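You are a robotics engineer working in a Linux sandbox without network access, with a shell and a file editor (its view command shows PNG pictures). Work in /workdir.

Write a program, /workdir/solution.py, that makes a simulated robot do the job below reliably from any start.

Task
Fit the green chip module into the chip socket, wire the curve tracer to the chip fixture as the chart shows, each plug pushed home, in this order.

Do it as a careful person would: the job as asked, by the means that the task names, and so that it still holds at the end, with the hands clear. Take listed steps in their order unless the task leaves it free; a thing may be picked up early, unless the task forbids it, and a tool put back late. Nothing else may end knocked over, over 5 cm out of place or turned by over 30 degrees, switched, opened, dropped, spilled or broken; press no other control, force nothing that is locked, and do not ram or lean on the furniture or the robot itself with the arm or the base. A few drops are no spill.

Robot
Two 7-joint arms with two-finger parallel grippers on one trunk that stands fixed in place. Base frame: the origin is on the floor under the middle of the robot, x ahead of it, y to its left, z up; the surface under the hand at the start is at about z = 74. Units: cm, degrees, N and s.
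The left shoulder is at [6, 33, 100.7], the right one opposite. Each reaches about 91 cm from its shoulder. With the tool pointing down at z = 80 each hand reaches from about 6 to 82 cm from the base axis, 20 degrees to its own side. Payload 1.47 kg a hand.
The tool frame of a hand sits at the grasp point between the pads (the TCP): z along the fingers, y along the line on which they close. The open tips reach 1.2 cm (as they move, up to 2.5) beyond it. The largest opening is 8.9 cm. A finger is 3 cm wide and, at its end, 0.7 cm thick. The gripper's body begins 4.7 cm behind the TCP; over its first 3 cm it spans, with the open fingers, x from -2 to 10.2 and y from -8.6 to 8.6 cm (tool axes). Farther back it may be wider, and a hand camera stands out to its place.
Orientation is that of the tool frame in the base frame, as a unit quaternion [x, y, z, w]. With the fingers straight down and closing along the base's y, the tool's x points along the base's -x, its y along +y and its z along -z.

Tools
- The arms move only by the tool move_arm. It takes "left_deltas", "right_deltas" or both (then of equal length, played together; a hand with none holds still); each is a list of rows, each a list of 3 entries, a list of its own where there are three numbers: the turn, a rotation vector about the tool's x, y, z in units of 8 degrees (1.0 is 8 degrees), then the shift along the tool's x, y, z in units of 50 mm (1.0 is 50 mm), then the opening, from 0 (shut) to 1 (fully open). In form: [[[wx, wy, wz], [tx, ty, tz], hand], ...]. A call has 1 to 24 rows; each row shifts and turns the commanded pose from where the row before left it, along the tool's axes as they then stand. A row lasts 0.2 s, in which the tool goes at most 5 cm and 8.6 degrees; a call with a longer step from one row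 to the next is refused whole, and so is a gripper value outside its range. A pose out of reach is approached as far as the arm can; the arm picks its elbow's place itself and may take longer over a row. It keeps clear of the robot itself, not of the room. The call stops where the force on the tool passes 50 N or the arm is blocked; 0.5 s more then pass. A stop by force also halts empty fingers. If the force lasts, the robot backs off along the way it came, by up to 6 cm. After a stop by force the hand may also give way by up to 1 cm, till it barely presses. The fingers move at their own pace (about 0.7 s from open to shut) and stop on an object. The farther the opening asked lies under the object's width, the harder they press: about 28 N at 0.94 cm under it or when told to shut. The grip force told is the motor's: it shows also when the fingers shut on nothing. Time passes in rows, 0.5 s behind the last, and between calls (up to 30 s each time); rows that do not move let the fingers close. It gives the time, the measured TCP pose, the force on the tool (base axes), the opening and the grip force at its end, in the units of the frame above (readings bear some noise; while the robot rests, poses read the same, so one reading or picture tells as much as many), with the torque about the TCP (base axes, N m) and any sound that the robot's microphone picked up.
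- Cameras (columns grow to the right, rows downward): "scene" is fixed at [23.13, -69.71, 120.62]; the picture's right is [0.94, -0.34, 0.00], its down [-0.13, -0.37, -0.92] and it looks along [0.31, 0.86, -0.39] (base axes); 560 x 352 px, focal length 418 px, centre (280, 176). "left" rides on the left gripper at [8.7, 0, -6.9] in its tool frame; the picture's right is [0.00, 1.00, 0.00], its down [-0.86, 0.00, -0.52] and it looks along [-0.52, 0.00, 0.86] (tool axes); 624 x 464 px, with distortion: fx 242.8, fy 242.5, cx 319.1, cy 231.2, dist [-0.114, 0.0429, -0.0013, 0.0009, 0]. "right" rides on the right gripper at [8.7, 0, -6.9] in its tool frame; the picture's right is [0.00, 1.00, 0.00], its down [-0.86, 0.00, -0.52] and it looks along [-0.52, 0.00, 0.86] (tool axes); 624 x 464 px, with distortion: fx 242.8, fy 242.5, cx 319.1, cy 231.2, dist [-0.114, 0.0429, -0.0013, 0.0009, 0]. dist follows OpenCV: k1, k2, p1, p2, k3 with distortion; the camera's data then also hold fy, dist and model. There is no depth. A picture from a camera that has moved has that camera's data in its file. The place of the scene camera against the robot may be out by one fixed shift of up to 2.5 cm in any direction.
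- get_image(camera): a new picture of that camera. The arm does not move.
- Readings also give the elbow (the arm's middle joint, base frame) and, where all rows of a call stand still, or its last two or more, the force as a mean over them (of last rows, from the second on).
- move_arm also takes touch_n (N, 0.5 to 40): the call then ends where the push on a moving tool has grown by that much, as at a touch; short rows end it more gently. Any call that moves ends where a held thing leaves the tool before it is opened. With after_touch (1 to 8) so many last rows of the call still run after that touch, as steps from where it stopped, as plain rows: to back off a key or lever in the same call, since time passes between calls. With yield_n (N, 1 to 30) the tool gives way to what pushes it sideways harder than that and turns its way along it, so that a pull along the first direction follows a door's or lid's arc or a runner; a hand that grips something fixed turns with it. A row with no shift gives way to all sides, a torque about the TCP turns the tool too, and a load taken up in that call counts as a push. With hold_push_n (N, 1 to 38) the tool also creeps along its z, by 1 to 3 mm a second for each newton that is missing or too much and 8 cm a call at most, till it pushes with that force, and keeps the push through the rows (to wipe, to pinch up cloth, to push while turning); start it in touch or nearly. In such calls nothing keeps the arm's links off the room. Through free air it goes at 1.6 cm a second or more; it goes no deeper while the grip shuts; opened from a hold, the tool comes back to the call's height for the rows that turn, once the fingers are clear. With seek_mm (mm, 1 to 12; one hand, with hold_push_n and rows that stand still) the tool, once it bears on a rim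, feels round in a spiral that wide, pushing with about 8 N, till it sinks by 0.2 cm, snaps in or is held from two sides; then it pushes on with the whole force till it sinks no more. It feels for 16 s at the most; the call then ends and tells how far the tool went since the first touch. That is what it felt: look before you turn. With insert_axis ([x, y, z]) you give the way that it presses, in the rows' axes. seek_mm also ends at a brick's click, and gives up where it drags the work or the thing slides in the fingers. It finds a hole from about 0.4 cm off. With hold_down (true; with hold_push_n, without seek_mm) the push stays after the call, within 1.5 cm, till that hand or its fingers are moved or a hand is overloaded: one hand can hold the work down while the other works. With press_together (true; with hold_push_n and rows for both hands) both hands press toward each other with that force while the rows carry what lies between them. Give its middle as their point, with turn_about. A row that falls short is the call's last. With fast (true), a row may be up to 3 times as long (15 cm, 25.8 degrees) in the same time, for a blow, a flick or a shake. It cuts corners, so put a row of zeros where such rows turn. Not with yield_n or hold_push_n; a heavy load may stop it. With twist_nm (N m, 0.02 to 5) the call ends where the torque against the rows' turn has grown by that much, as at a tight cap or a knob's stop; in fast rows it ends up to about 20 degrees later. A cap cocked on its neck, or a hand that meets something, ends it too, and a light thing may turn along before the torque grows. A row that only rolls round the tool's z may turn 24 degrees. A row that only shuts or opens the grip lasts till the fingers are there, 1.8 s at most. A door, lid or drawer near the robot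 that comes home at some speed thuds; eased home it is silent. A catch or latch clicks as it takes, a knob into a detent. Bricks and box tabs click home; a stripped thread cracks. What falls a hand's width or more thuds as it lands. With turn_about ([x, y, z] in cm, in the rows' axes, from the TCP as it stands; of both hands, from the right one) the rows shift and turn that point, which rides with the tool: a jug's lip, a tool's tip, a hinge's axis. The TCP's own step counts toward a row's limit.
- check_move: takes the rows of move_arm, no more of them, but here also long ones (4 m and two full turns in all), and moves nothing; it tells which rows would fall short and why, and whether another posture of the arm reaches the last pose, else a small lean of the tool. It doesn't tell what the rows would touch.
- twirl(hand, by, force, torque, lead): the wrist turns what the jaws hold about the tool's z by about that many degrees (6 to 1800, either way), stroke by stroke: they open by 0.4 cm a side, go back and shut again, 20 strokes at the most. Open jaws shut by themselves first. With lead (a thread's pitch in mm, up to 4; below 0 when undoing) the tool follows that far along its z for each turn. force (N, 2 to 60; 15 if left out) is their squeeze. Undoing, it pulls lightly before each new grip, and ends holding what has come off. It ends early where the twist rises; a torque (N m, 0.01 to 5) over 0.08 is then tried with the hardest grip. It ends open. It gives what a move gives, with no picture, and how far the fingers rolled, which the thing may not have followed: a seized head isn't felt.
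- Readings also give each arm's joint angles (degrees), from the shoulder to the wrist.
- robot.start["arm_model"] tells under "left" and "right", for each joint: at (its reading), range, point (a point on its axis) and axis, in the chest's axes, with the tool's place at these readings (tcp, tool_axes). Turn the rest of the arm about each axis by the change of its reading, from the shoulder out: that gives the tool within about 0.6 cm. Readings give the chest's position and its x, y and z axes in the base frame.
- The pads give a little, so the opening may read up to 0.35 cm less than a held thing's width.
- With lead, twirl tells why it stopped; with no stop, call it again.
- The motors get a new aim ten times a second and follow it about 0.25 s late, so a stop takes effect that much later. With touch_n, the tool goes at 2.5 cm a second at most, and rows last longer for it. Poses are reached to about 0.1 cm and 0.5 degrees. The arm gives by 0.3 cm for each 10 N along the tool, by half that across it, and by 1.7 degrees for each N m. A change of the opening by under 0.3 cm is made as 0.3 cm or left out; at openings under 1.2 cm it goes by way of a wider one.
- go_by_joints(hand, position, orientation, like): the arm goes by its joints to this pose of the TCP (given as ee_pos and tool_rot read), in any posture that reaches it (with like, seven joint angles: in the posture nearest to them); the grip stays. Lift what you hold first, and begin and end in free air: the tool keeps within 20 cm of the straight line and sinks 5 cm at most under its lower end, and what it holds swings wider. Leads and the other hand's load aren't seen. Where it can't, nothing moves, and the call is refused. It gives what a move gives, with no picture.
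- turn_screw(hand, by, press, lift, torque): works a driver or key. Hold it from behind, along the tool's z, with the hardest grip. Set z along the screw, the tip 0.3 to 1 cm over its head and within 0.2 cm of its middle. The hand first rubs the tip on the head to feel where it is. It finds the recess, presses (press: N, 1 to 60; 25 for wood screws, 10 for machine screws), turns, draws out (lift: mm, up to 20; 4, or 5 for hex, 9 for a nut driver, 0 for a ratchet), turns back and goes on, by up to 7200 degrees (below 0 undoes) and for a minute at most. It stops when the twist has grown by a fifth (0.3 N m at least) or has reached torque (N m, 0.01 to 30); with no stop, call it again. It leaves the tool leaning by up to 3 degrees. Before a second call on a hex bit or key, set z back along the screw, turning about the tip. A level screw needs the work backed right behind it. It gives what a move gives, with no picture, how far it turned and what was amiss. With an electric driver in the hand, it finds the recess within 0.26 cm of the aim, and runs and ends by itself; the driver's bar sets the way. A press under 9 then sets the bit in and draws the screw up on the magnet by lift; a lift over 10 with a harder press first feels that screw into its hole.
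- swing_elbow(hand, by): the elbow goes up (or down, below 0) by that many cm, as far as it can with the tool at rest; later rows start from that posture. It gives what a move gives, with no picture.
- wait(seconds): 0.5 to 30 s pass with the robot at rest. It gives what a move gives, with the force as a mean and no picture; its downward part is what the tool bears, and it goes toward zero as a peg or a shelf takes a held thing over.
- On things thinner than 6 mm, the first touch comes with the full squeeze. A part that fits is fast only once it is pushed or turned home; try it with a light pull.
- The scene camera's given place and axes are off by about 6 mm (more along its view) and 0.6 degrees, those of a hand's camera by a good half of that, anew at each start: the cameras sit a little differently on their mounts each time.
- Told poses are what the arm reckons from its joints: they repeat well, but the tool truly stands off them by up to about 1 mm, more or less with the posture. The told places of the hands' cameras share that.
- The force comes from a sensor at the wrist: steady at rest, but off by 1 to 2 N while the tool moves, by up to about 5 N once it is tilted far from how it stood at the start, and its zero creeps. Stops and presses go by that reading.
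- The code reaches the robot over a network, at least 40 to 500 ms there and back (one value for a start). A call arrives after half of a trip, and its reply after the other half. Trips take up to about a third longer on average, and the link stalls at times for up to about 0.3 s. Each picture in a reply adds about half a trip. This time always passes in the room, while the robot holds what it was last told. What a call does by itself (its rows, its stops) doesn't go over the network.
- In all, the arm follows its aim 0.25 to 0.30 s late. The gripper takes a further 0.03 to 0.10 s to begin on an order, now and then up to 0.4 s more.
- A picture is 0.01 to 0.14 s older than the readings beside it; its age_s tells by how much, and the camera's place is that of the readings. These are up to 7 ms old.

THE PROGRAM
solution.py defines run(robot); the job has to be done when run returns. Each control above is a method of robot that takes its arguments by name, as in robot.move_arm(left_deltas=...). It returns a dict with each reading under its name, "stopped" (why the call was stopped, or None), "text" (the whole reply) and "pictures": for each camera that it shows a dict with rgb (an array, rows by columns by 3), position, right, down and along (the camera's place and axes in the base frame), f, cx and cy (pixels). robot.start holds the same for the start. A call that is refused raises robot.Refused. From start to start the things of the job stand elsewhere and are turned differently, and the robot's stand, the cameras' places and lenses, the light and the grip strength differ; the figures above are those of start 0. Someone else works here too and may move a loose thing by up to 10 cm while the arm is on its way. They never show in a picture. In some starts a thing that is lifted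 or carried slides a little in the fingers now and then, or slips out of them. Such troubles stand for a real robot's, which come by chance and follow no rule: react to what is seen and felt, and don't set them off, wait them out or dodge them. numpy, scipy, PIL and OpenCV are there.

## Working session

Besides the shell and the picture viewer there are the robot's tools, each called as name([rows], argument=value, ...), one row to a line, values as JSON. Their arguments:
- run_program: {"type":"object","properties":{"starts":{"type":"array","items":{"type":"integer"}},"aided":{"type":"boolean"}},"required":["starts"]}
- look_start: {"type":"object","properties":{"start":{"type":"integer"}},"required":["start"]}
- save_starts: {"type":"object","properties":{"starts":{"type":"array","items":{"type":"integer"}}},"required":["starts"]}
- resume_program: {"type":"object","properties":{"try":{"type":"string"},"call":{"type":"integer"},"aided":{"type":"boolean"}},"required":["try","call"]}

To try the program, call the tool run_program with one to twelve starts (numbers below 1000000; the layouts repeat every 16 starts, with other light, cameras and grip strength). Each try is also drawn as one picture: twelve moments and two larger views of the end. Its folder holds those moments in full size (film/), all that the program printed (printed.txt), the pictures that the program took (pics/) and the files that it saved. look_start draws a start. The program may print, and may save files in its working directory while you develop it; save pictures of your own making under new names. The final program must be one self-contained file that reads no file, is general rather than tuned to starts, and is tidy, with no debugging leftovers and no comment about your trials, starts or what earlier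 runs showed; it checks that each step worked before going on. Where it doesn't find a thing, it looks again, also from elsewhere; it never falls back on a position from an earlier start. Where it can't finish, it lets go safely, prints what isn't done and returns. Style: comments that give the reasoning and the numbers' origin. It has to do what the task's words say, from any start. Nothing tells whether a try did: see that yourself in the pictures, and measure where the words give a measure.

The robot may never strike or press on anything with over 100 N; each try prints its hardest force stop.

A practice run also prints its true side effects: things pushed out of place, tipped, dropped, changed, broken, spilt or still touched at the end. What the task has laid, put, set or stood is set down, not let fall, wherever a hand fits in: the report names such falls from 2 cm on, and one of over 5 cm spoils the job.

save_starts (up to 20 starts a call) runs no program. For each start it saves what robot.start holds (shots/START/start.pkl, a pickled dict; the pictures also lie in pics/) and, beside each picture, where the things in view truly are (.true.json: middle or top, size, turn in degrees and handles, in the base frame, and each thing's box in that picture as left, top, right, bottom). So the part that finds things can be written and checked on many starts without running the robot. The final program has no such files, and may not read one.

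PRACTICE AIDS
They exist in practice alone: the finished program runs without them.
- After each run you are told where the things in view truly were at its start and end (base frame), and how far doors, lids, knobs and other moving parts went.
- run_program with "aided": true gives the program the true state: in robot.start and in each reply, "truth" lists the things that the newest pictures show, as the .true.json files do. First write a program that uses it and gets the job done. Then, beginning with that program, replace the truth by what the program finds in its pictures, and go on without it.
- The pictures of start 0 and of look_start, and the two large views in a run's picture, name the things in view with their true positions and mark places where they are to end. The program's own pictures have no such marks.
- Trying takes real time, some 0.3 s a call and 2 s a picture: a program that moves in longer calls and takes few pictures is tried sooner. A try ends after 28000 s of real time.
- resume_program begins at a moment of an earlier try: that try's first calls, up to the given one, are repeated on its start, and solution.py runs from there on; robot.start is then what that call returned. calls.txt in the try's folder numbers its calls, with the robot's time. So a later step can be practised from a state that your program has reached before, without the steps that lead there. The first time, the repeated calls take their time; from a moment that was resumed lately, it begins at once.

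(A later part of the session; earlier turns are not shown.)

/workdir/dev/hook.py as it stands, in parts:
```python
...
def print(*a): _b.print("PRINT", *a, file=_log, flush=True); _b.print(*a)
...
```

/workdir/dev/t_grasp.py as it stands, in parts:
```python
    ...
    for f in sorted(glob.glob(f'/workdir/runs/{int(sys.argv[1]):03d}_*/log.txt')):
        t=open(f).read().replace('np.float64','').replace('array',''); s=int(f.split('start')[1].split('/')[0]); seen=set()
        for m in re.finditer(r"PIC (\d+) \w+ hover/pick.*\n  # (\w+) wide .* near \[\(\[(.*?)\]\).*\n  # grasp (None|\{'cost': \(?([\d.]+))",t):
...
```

```bash
cd /workdir && grep -E "R (unwind|travel/lookout|enter/insert/connect 2|travel/hover)|# limber|# next|# lay" runs/032_start107/log.txt | head -70 | sed -E 's/F \[[^]]*\] //; s/np.float64//g; s/\/connect\/wire//' | cut -c1-170
```

```text
2 [4/4] R unwind/get_bearings 0  [36.01, -13.98, 95.99] w 0.0 j [73, -45, -28, -96]  
23 [35/56] R travel/lookout/search 4  [53.37, -19.9, 99.62] w 0.0 j [41, 4, -26, -166]  
26 [39/62] R travel/hover/fetch_chip 11  [56.2, -38.05, 88.96] w 0.0 j [31, 15, -39, -122]  
51 [79/151] R travel/lookout/free_leads 7  [57.39, -36.59, 99.56] w 0.0 j [-57, 14, 58, -175]  
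  # next black {'black': [], 'blue': [], 'green': ['black'], 'yellow': ['red', 'black'], 'red': ['black']}
  # next blue {'blue': [], 'green': [], 'yellow': ['red'], 'red': []}
  # next green {'green': [], 'yellow': ['red'], 'red': []}
  # next red {'yellow': ['red'], 'red': []}
  # next yellow {'yellow': []}
236 [431/1753] R travel/lookout/survey 4  [53.44, -19.91, 99.38] w 0.0 j [-46, 7, 64, -159]  
  # next red {'red': ['yellow', 'green'], 'yellow': ['green'], 'green': ['red', 'yellow', 'black'], 'blue': ['red', 'yellow', 'green'], 'black': ['red', 'yellow', 'green'
239 [437/1764] R travel/hover/pick_plug 15  [58.74, -12.39, 87.02] w 2.2 j [-12, 29, 39, -42]  
  # lay yellow [-10.73  -4.87   0.  ] beyond 2.9618290841866255
250 [462/1834] R travel/lookout/survey 16  [53.34, -19.78, 99.55] w 2.2 j [-41, 6, 59, -160]  
  # next red {'red': ['green'], 'yellow': ['green'], 'green': ['red', 'yellow', 'black'], 'blue': ['red', 'yellow', 'green'], 'black': ['red', 'yellow', 'green']}
253 [466/1841] R travel/hover/pick_plug 12  [51.67, -11.52, 86.89] w 2.2 j [-19, 19, 47, -60]  
  # lay green [-16.57  -9.65   0.  ] beyond 4.367671381177129
264 [492/1925] R travel/lookout/survey 16  [53.41, -19.86, 99.49] w 2.2 j [-32, 5, 49, -161]  
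  # next red {'red': [], 'yellow': [], 'green': ['red', 'yellow', 'black'], 'blue': ['red', 'yellow', 'green'], 'black': ['red', 'yellow', 'green']}
268 [497/1936] R travel/hover/pick_plug 12  [48.34, -17.46, 86.92] w 2.2 j [-24, 6, 44, -73]  
276 [517/2002] R travel/lookout/search 15  [53.46, -19.66, 99.48] w 2.2 j [-32, 5, 50, -161]  
279 [522/2011] R travel/hover/pick_plug 12  [48.62, -17.31, 87.02] w 2.2 j [-28, 7, 49, -74]  
  # lay red [-13.09   1.02   0.  ] beyond -inf
290 [551/2184] R travel/lookout/search 16  [53.41, -19.91, 99.5] w 2.16 j [-38, 5, 55, -161]  
293 [555/2192] R travel/hover/pick_plug 12  [50.98, -11.02, 86.86] w 2.16 j [-17, 18, 46, -63]  
  # lay red [-18.98   2.91   0.  ] beyond -inf
304 [579/2279] R travel/lookout/search 16  [53.52, -19.99, 99.41] w 2.2 j [-27, 5, 44, -162]  
307 [584/2287] R travel/hover/pick_plug 14  [44.8, -9.16, 87.0] w 2.2 j [-17, 8, 49, -50]  
317 [609/2430] R enter/insert/connect 2 {'touch_n': 6.0} [57.47, -3.35, 80.25] w 1.2 j [-7, 46, 47, -130]  
339 [644/2605] R travel/lookout/survey 4  [53.44, -19.79, 99.53] w 2.2 j [-49, 10, 69, -157]  
  # next yellow {'yellow': ['green'], 'green': ['yellow', 'black'], 'blue': ['yellow', 'green'], 'black': ['yellow', 'green']}
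342 [649/2611] R travel/hover/pick_plug 10  [50.87, -14.9, 87.05] w 2.2 j [-29, 15, 53, -78]  
  # lay green [-18.32  -2.26   0.  ] beyond 4.380016591337462
353 [672/2677] R travel/lookout/survey 16  [53.34, -19.85, 99.5] w 2.2 j [-33, 4, 50, -162]  
  # next yellow {'yellow': [], 'green': ['yellow', 'black'], 'blue': ['yellow'], 'black': ['yellow']}
357 [677/2688] R travel/hover/pick_plug 14  [53.43, -16.65, 87.01] w 2.2 j [-19, 17, 40, -57]  
367 [700/2792] R enter/insert/connect 2 {'touch_n': 6.0} [57.65, -6.58, 80.35] w 1.24 j [-12, 44, 48, -132]  
387 [732/2925] R travel/lookout/survey 4  [53.39, -19.83, 99.49] w 2.2 j [-51, 9, 70, -158]  
  # next green {'green': ['black'], 'blue': [], 'black': []}
390 [737/2932] R travel/hover/pick_plug 14  [55.66, -26.85, 87.05] w 2.2 j [-36, 18, 45, -66]  
  # lay black [-14.05 -18.01   0.  ] beyond 16.049999999999997
401 [763/3002] R travel/lookout/survey 16  [53.34, -19.87, 99.57] w 2.2 j [-46, 7, 64, -160]  
  # next green {'green': [], 'blue': [], 'black': []}
405 [768/3013] R travel/hover/pick_plug 13  [45.8, -14.48, 86.92] w 2.2 j [-34, 4, 60, -64]  
415 [793/3139] R enter/insert/connect 2 {'touch_n': 6.0} [58.61, -23.2, 80.22] w 1.24 j [-39, 41, 56, -144]  
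432 [820/3253] R travel/lookout/survey 4  [53.33, -19.92, 99.58] w 2.2 j [-58, 14, 80, -154]  
  # next blue {'blue': [], 'black': []}
436 [826/3263] R travel/hover/pick_plug 13  [43.08, -24.2, 86.93] w 2.2 j [-61, -28, 73, -105]  
446 [855/3363] R enter/insert/connect 2 {'touch_n': 6.0} [58.17, -16.51, 80.2] w 1.2 j [-142, -29, 158, -175]  
  # lay blue [-18.25 -15.13   0.  ] beyond 16.049999999999997
486 [932/3604] R travel/lookout/search 6  [53.3, -19.97, 99.39] w 2.2 j [-98, -8, 110, -171]  
489 [938/3610] R travel/hover/pick_plug 13  [46.59, -27.08, 87.09] w 2.2 j [-105, 8, 114, -75]  
499 [966/3706] R enter/insert/connect 2 {'touch_n': 6.0} [58.2, -16.46, 80.19] w 1.2 j [-142, -29, 157, -176]  
  # lay blue [-21.87 -13.09   0.  ] beyond 16.049999999999997
540 [1046/3903] R travel/lookout/search 6  [53.38, -19.93, 99.44] w 2.2 j [-102, -7, 114, -170]  
543 [1050/3908] R travel/hover/pick_plug 13  [42.68, -25.33, 86.95] w 2.2 j [-114, 16, 126, -64]  
553 [1079/3991] R enter/insert/connect 2 {'touch_n': 6.0} [58.27, -16.56, 80.21] w 1.2 j [-142, -29, 157, -176]  
  # lay blue [-18.5  -14.99   0.  ] beyond 16.049999999999997
594 [1158/4190] R travel/lookout/search 6  [53.43, -19.88, 99.53] w 2.2 j [-96, -10, 107, -172]  
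597 [1163/4195] R travel/hover/pick_plug 13  [46.14, -26.96, 86.91] w 2.2 j [-104, 10, 113, -75]  
607 [1192/4283] R enter/insert/connect 2 {'touch_n': 6.0} [58.15, -16.5, 80.26] w 1.2 j [-142, -29, 158, -176]  
  # lay blue [-22.13 -12.89   0.  ] beyond 16.049999999999997
648 [1273/4479] R travel/lookout/search 5  [53.43, -19.97, 99.53] w 2.2 j [-99, -8, 112, -170]  
651 [1277/4484] R travel/hover/pick_plug 13  [42.29, -25.18, 87.09] w 2.2 j [-116, 16, 128, -64]  
661 [1306/4565] R enter/insert/connect 2 {'touch_n': 6.0} [58.23, -16.52, 80.2] w 1.2 j [-144, -29, 159, -176]  
  # lay blue [-18.87 -14.88   0.  ] beyond 16.049999999999997
701 [1384/4759] R travel/lookout/search 5  [53.52, -20.03, 99.6] w 2.2 j [-98, -9, 109, -172]  
704 [1389/4764] R travel/hover/pick_plug 13  [45.92, -27.05, 86.95] w 2.2 j [-106, 10, 116, -73]  
714 [1418/4851] R enter/insert/connect 2 {'touch_n': 6.0} [58.31, -16.5, 80.32] w 1.2 j [-143, -29, 158, -175]  
  # lay blue [-22.4  -12.91   0.  ] beyond 16.049999999999997
```

```bash
cd /workdir && cat > v/joints.py <<'E'
import re,sys,glob
for d in sorted(glob.glob(sys.argv[1])):
    out={'L':[], 'R':[]}; ext={'L':[999,-999,999,-999],'R':[999,-999,999,-999]}
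    for l in open(d+'/log.txt'):
        m=re.match(r'\d+ \[\d+/\d+\] ([LR]) (\S+).* j \[(-?\d+), (-?\d+), (-?\d+), (-?\d+)\]',l)
        if not m: continue
        h,who=m.group(1,2); j=list(map(int,m.group(3,4,5,6)))
        e=ext[h]; ext[h]=[min(e[0],j[0]),max(e[1],j[0]),min(e[2],j[2]),max(e[3],j[2])]
        if who.startswith('enter/insert/connect') and 'touch_n' in l: out[h].append(j)
    print(d.split('/')[-1], ext)
    for h in 'LR': print('   ',h,' '.join(','.join(map(str,j)) for j in out[h][:8]))
E
python3 v/joints.py 'runs/032_start*'
```

```text
032_start100 {'L': [54, 168, -136, -24], 'R': [-162, 78, -46, 175]}
    L 155,-54,-117,-125 142,-50,-116,-132 151,-48,-121,-131 139,-46,-119,-137 134,-44,-120,-143
    R -10,52,53,-126 -13,48,50,-128 -40,44,58,-140 -138,-32,152,-176 -140,-32,158,-170
032_start102 {'L': [-141, 148, -126, 127], 'R': [-33, 77, -37, 66]}
    L 133,-45,-111,-129 130,-38,-115,-137 -19,18,20,-173 -63,34,62,-156 -54,35,63,-145
    R 30,42,14,-129 28,37,14,-131 5,22,21,-143 -4,32,38,-127 -7,40,48,-118
032_start103 {'L': [35, 155, -145, -15], 'R': [-20, 84, -50, 42]}
    L 137,-40,-116,-133 125,-49,-107,-131 140,-48,-111,-125 123,-42,-111,-139 119,-37,-114,-147
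    R 42,33,-6,-146 34,30,-1,-146 16,18,1,-161 7,23,18,-147 -4,29,33,-137
032_start104 {'L': [53, 170, -134, -16], 'R': [-162, 78, -47, 176]}
    L 156,-53,-119,-126 138,-48,-117,-137 149,-51,-117,-128 145,-47,-120,-134 136,-44,-121,-143
    R -12,53,56,-119 -12,45,49,-125 -35,34,51,-141 -128,-31,144,-176 -137,-30,157,-167
032_start107 {'L': [-36, 135, -107, 44], 'R': [-161, 73, -49, 176]}
    L 31,32,-9,-161 21,30,-2,-162 9,28,6,-162 -6,26,13,-167 -21,31,35,-153
    R -7,46,47,-130 -12,44,48,-132 -39,41,56,-144 -142,-29,158,-175 -142,-29,157,-176 -142,-29,157,-176 -142,-29,158,-176 -144,-29,159,-176
032_start108 {'L': [18, 144, -124, -36], 'R': [-11, 79, -44, 47]}
    L 99,-33,-94,-137 123,-18,-106,-140 94,-22,-96,-154 88,-25,-96,-156 118,-12,-106,-152
    R 45,26,2,-134 40,22,5,-136 22,8,5,-154 9,14,26,-139 -2,21,41,-128
032_start109 {'L': [50, 151, -136, -34], 'R': [-62, 76, -39, 96]}
    L 122,-41,-112,-141 135,-42,-114,-132 129,-39,-115,-138 118,-40,-113,-147 122,-30,-124,-160
    R 28,39,16,-129 24,35,17,-131 1,21,24,-144 -12,34,46,-125 -13,41,53,-118
032_start110 {'L': [-68, 161, -131, 44], 'R': [6, 92, -52, 19]}
    L 111,-51,-104,-141 124,-46,-108,-134 109,-46,-108,-148 119,-45,-109,-139 108,-41,-113,-157
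    R 62,47,-24,-148 55,41,-16,-147 51,26,-24,-163 38,29,-4,-148 30,33,9,-140
032_start96 {'L': [48, 147, -134, -34], 'R': [-13, 75, -42, 43]}
    L 133,-46,-111,-130 129,-41,-113,-137 111,-57,-101,-138 117,-54,-103,-134 107,-53,-104,-145
    R 34,38,8,-139 28,35,13,-139 12,22,12,-156 9,28,23,-144 4,33,33,-135
032_start97 {'L': [-50, 105, -88, 54], 'R': [18, 170, -136, 4]}
    L 70,24,-43,-170 28,13,-9,-164 2,16,22,-150 -15,12,28,-160 -15,10,22,-167
    R 78,32,-44,-162 157,-44,-117,-113 124,-36,-107,-129 68,21,-45,-172 31,17,-5,-153
032_start98 {'L': [42, 171, -136, -34], 'R': [-42, 175, -122, 73]}
    L 110,-58,-100,-137 129,-53,-105,-125 117,-51,-104,-135 124,-49,-106,-132 109,-46,-108,-147
    R 34,39,7,-137 20,38,20,-133 -7,25,30,-145 -11,36,45,-130 -13,44,53,-122
032_start99 {'L': [34, 167, -127, 3], 'R': [-90, 170, -132, 112]}
    L 137,-66,-99,-116 153,-62,-105,-112 146,-60,-105,-115 131,-64,-98,-120 124,-61,-99,-124
    R 156,-46,-118,-116 158,-36,-127,-125 128,-29,-118,-142 139,-32,-120,-134 57,23,-38,-173
```

```bash
cd /workdir && W=300 ./sm 032 97 98 99 100 104 | cut -c1-300
```

```text
== 97
PRINT Chart: red to jack 2, yellow to jack 3, green to jack 8, blue to jack 6, black to jack 5;chip pressed 1.79 [-0.9 -1.1 22.]
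next black
   carried True [-0.6 0. -0.3] 1.23;sighted True [55.15 18.37 -0.45];touch at 0.42;home True depth 1.73 [-8.9 1.4 1.5]
next green
   carried True [-0.1 -0.4 -0.1] 1.23;sighted True [55.12 18.38 -0.36];touch at 0.54;home True depth 1.76 [-13.1 1.3 1.9]
next blue
   carried True [0.1 0. -0.1] 1.23;sighted True [55.15 18.38 -0.38];touch at 0.50;home True depth 1.93 [-6.7 1.1 1.]
next yellow
   carried True [-0.1 0.4 0.] 1.23;sighted True [55.19 18.38 -0.38];touch at 0.32;home True depth 1.68 [-7.5 -0.7 -1.]
next red
   carried True [-0.2 0. -0.3] 1.23;sighted True [55.15 18.38 -0.37];touch at 0.49;home True depth 1.85 [-6.5 -0.2 -0.9]
next red;lay blue [-18.42 -7.8 0.]
next red
   carried True [0. 0. 0.] 1.23;sighted True [53.53 -9.73 -1.63];touch at 0.51;home True depth 1.64 [-7.8 -0.6 0.7]
next yellow;find again chip fixture [-0.13 -0.04 -0.01];rake [51.63 -14.99 74.6] gap 3.44 0.6 (268.35, 0, 35)
   carried True [0.1 -0.2 -0.1] 1.23;sighted True [55.23 -9.79 -1.72];touch at 0.58;home True depth 1.70 [-5.9 -1.9 0.7]
next green
   carried True [0. -0.8 0.2] 1.21;sighted True [55.24 -9.82 -1.71];touch at 0.50;home True depth 1.55 [-9. 0.3 0.]
next blue
   carried True [0.1 -0. 0.1] 1.23;sighted True [55.27 -9.81 -1.77];touch at 0.48;home True depth 1.63 [-12.4 0.8 2.1]
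next black
   carried True [0.4 0. 0.1] 1.21;sighted True [55.31 -9.82 -1.7];touch at 0.36;home True depth 1.43 [-9.3 1.2 -0.6]
PRINT Done.;

== 98
PRINT Chart: red to jack 2, yellow to jack 3, green to jack 8, blue to jack 6, black to jack 5;chip pressed 1.74 [-0.5 -0.5 21.5];lifting [0.05 0. 0.04] [-6.4 1.2 3.4] [0. 29.55 0.] 3.44 ;lifting [0.06 0. 0.03] [-9.4 1.9 0.8] [-0.11 29.32 0.03] 3.44 ;lifting [0.08 0. 0.04] [-8.6 -0.1 -3.] [-0.22 29.
next yellow;rake [58. 18.84 74.6] gap 2.09 0.2 (89.93, 0, -35)
   carried True [-1.6 0.9 0.9] 1.25;sighted True [60.02 28.57 -0.11];touch at 0.40;home True depth 1.71 [-10.3 -0.4 -1.4]
next black
   carried True [-0.1 0.3 -0.1] 1.25;sighted True [60. 28.55 -0.06];touch at 0.54;home True depth 1.68 [-6.2 -0.3 -0.6]
next green
   carried True [0.1 0. 0.1] 1.25;sighted True [60.03 28.55 -0.05];touch at 0.46;home True depth 1.70 [-7.5 0. -1.6]
next blue
   carried True [-0.1 0.2 -0.2] 1.2;sighted True [60.03 28.56 -0.12];touch at 0.49;home True depth 1.80 [-5.4 -0.9 -0.4]
next red
   carried True [0.1 -0.3 0.] 1.2;sighted True [60.04 28.59 -0.12];touch at 0.51;sliding 1.87 [-8. -1.4 0.];held down [7.4 -2.51 10.64] [-117.89 -52.54 0.48] [0.3 -0.2 0.2];home True depth 1.99 [-3.9 -1.7 -1.3]
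next red;lay blue [-22. 2.78 0.]
next red
   carried True [1.4 2.9 0.6] 1.25;sighted True [59.83 -2.01 0.16];touch at 0.28;home True depth 1.67 [-10.7 0.2 0.3]
next yellow;lay yellow [-18.78 -6.51 0.]
   carried True [0.2 0. 0.4] 1.25;sighted True [59.81 -1.98 -0.13];touch at 0.26;seek to 1.19 [0. 0.08 0.03];home True depth 1.88 [-9.2 -0.3 -0.1]
next green;lay black [-7.08 -18.65 0.]
next green
   carried True [0. 0.2 0.1] 1.25;sighted True [59.88 -1.97 -0.07];touch at 0.46;home True depth 1.70 [-9.7 -0.3 -0.1]
next blue
   carried True [0.1 -0.2 -0.1] 1.25;sighted True [60.04 -2.08 0.08];touch at 0.55;home True depth 1.56 [-6.7 -0.2 1.]
next black
   carried True [-0.1 -0.2 0.1] 1.25;sighted True [60.07 -2.11 -0.04];touch at 0.45;home True depth 1.67 [-15.6 -1.8 2.5];push again 1 3.8;sliding 1.07 [-13.6 -0.3 -0.1];held down [7.82 -6.77 10.74] [-100.37 -53.04 0.99] [-0.2 -0.8 1.2];home False depth 2.20 [-7.2 -1.1 -5.2];push again 3 3.8;sliding
PRINT Done.;

== 99
PRINT Chart: red to jack 2, yellow to jack 3, green to jack 8, blue to jack 6, black to jack 5;chip pressed 1.82 [-1.5 -0.4 21.6];lifting [0.04 -0.01 0.03] [-5.6 3.7 1.8] [-1.78 29.69 -0.] 3.46 ;lifting [0.05 -0.01 0.02] [-7.8 1.2 -0.5] [-1.86 29.32 0.13] 3.46 ;lifting [0.09 -0.01 0.03] [-9.1 1.1 -2
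next green;rake [57.14 5.65 74.6] gap 3.06 0.6 (-269.76, 0, -35)
next green;lay yellow [-19.08 -15.47 0.]
next green
   carried True [0.3 0.2 0.] 1.25;sighted True [60.07 13.57 0.3];touch at 0.44;home True depth 1.56 [-6.9 -0.1 -0.9]
next black
   carried True [0. 0.4 -0.4] 1.25;sighted True [60.08 13.51 0.12];touch at 0.47;home True depth 1.63 [-9.5 -0.3 0.5]
next blue
   carried True [0.1 -0. -0.4] 1.25;sighted True [60.09 13.5 0.14];touch at 0.46;home True depth 1.69 [-5.7 -1.7 -1.3]
next yellow
   carried True [0. 0. 0.2] 1.25;sighted True [60.05 13.47 0.13];touch at 0.58;sliding 1.85 [-9.9 1.8 0.9];held down [7.81 -6.81 10.72] [-99.82 -51.91 1.45] [-0.5 -0.6 29.];home True depth 1.92 [-3.7 2.2 0.4]
next red
   carried True [0.1 0.4 0.1] 1.25;sighted True [60.07 13.48 0.16];touch at 0.45;home True depth 1.70 [-9.8 1.7 0.3]
next red;lay red [-11.86 -5.93 0.]
   carried True [-0.4 -0.7 0.3] 1.25;sighted True [58.08 -14.47 -1.92];touch at 0.53;home True depth 1.69 [-6.9 2.5 -2.1]
next yellow
   carried True [0.2 -0.7 0.2] 1.25;sighted True [58.11 -14.51 -1.96];touch at 0.51;home True depth 1.66 [-10.7 0.1 -0.2]
next green;lay black [-11.55 -19.03 0.]
next green;lay green [-8.49 -16.53 0.]
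   carried True [0.1 -0.7 0.2] 1.22;sighted True [58.11 -14.55 -2.02];touch at 0.43;home True depth 1.69 [-11.1 0. 2.3]
next blue
   carried True [-0.3 0. 0.] 1.25;sighted True [58.18 -14.5 -1.67];touch at 0.49;home True depth 1.71 [-8.9 0.2 -0.2]
next black
   carried True [-0.1 -0.5 0.6] 1.22;sighted True [58.19 -14.54 -1.62];touch at 0.50;home True depth 1.63 [-4.5 0.9 -0.7]
PRINT Done.;

== 100
PRINT Chart: red to jack 2, yellow to jack 3, green to jack 8, blue to jack 6, black to jack 5;chip pressed 1.81 [0.6 0.1 22.1]
next black;lay red [-19.79 -1.77 0.]
next black
   carried True [0.3 0.3 0.4] 1.22;sighted True [65.27 18.5 -0.08];touch at 0.33;home True depth 1.13 [-9. 2.2 2.5]
next green
   carried True [0. 0.1 -0.3] 1.22;sighted True [65.29 18.5 0.01];touch at -0.06;home True depth 1.14 [-7.8 -0.5 -0.8]
next blue
   carried True [-0.3 0.1 -0.1] 1.22;sighted True [65.31 18.49 -0.05];touch at 0.23;home True depth 1.06 [-5.5 0.1 0.6]
next yellow
   carried True [0.5 0.3 -0.1] 1.22;sighted True [65.33 18.5 0.06];touch at 0.39;home True depth 1.09 [-6.8 0.8 2.3]
next red;lay red [-22.31 3.45 0.]
   carried True [0.1 -0.3 0.] 1.22;sighted True [65.32 18.48 0.06];touch at -0.17;seek to 0.81 [-0. 0.11 0.21];home True depth 1.16 [-10.1 -0.5 -0.8]
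next red;lay red [-10.1 -4.81 0.]
   carried True [0.3 -0.1 -0.6] 1.22;sighted True [65.25 -11.53 -0.04];touch at 0.46;home True depth 1.45 [-3.7 2.4 -0.6]
next yellow;lay green [-19.42 -4.3 0.]
next yellow;lay yellow [-7.64 -10.53 0.]
   carried True [0.1 -0.5 -0.3] 1.19;sighted True [65.26 -11.56 0.01];touch at 0.53;home True depth 1.52 [-8.2 -1.6 0.6]
next green
   carried True [-0.1 -0.4 0.1] 1.22;sighted True [65.22 -11.53 0.];touch at 0.36;home True depth 1.43 [-15.9 -1. 2.5]
next blue
   carried True [0. -0.6 -0.6] 1.22;sighted True [65.18 -11.54 -0.02];touch at 0.44;home True depth 1.58 [-5.5 -0.4 -0.3]
next black
   carried True [-0.1 -0.8 0.7] 1.22;sighted True [65.2 -11.53 0.09];touch at 0.47;home True depth 1.46 [-6.3 0.4 1.9]
PRINT Done.;

== 104
PRINT Chart: red to jack 2, yellow to jack 3, green to jack 8, blue to jack 6, black to jack 5;chip pressed 1.77 [-0.6 -0.4 21.3]
next black
   carried True [-0.2 -0.1 -0.9] 1.24;sighted True [65.43 18.46 0.1];touch at 0.39;home True depth 1.33 [-13.7 3.3 3.4]
next yellow
   carried True [0.1 0.6 -0.1] 1.24;sighted True [65.41 18.42 0.08];touch at 0.39;home True depth 1.33 [-8. 0.3 -0.1]
next blue
   carried True [-0.3 0.2 0.5] 1.2;sighted True [65.39 18.44 0.11];touch at 0.40;home True depth 1.40 [-9.5 -0.3 0.4]
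next green
   carried True [-0.7 0.2 -0.1] 1.24;sighted True [65.41 18.43 0.11];touch at 0.42;home True depth 1.36 [-5.6 0.2 -0.7]
next red
   carried True [-0.5 0.3 0.3] 1.24;sighted True [65.41 18.41 0.11];touch at 0.48;home True depth 1.36 [-6.8 -0.4 0.3]
next red;lay red [-21.32 0.48 0.]
   carried True [0.1 -0.1 -0.5] 1.24;sighted True [63.24 -11.05 -2.32];touch at 0.51;home True depth 1.55 [-7.5 0.4 -0.1]
next yellow;lay blue [-20.42 -2.74 0.]
next yellow;lay yellow [-9.5 -1.52 0.]
   carried True [-0.4 0.1 0.1] 1.2;sighted True [63.25 -11.03 -2.33];touch at 0.46;home True depth 1.54 [-10.1 -1. 1.7]
next green
   carried False [-0.4 -0.5 -0.3] 1.2;lay green [-16.97 -11.56 0.]
   carried True [0.1 0. -0.3] 1.24;sighted True [63.23 -11.03 -2.37];touch at 0.47;home True depth 1.55 [-10.5 0.5 0.7]
next blue
   carried True [0.1 -0.4 0.1] 1.24;sighted True [63.17 -11.07 -2.39];touch at 0.50;home True depth 1.61 [-11. 1. 0.7]
next black
   carried True [-0.3 0. -0.1] 1.24;sighted True [63.21 -11.07 -2.35];touch at 0.47;home True depth 1.45 [-7.7 0. 0.3]
PRINT Done.;
```

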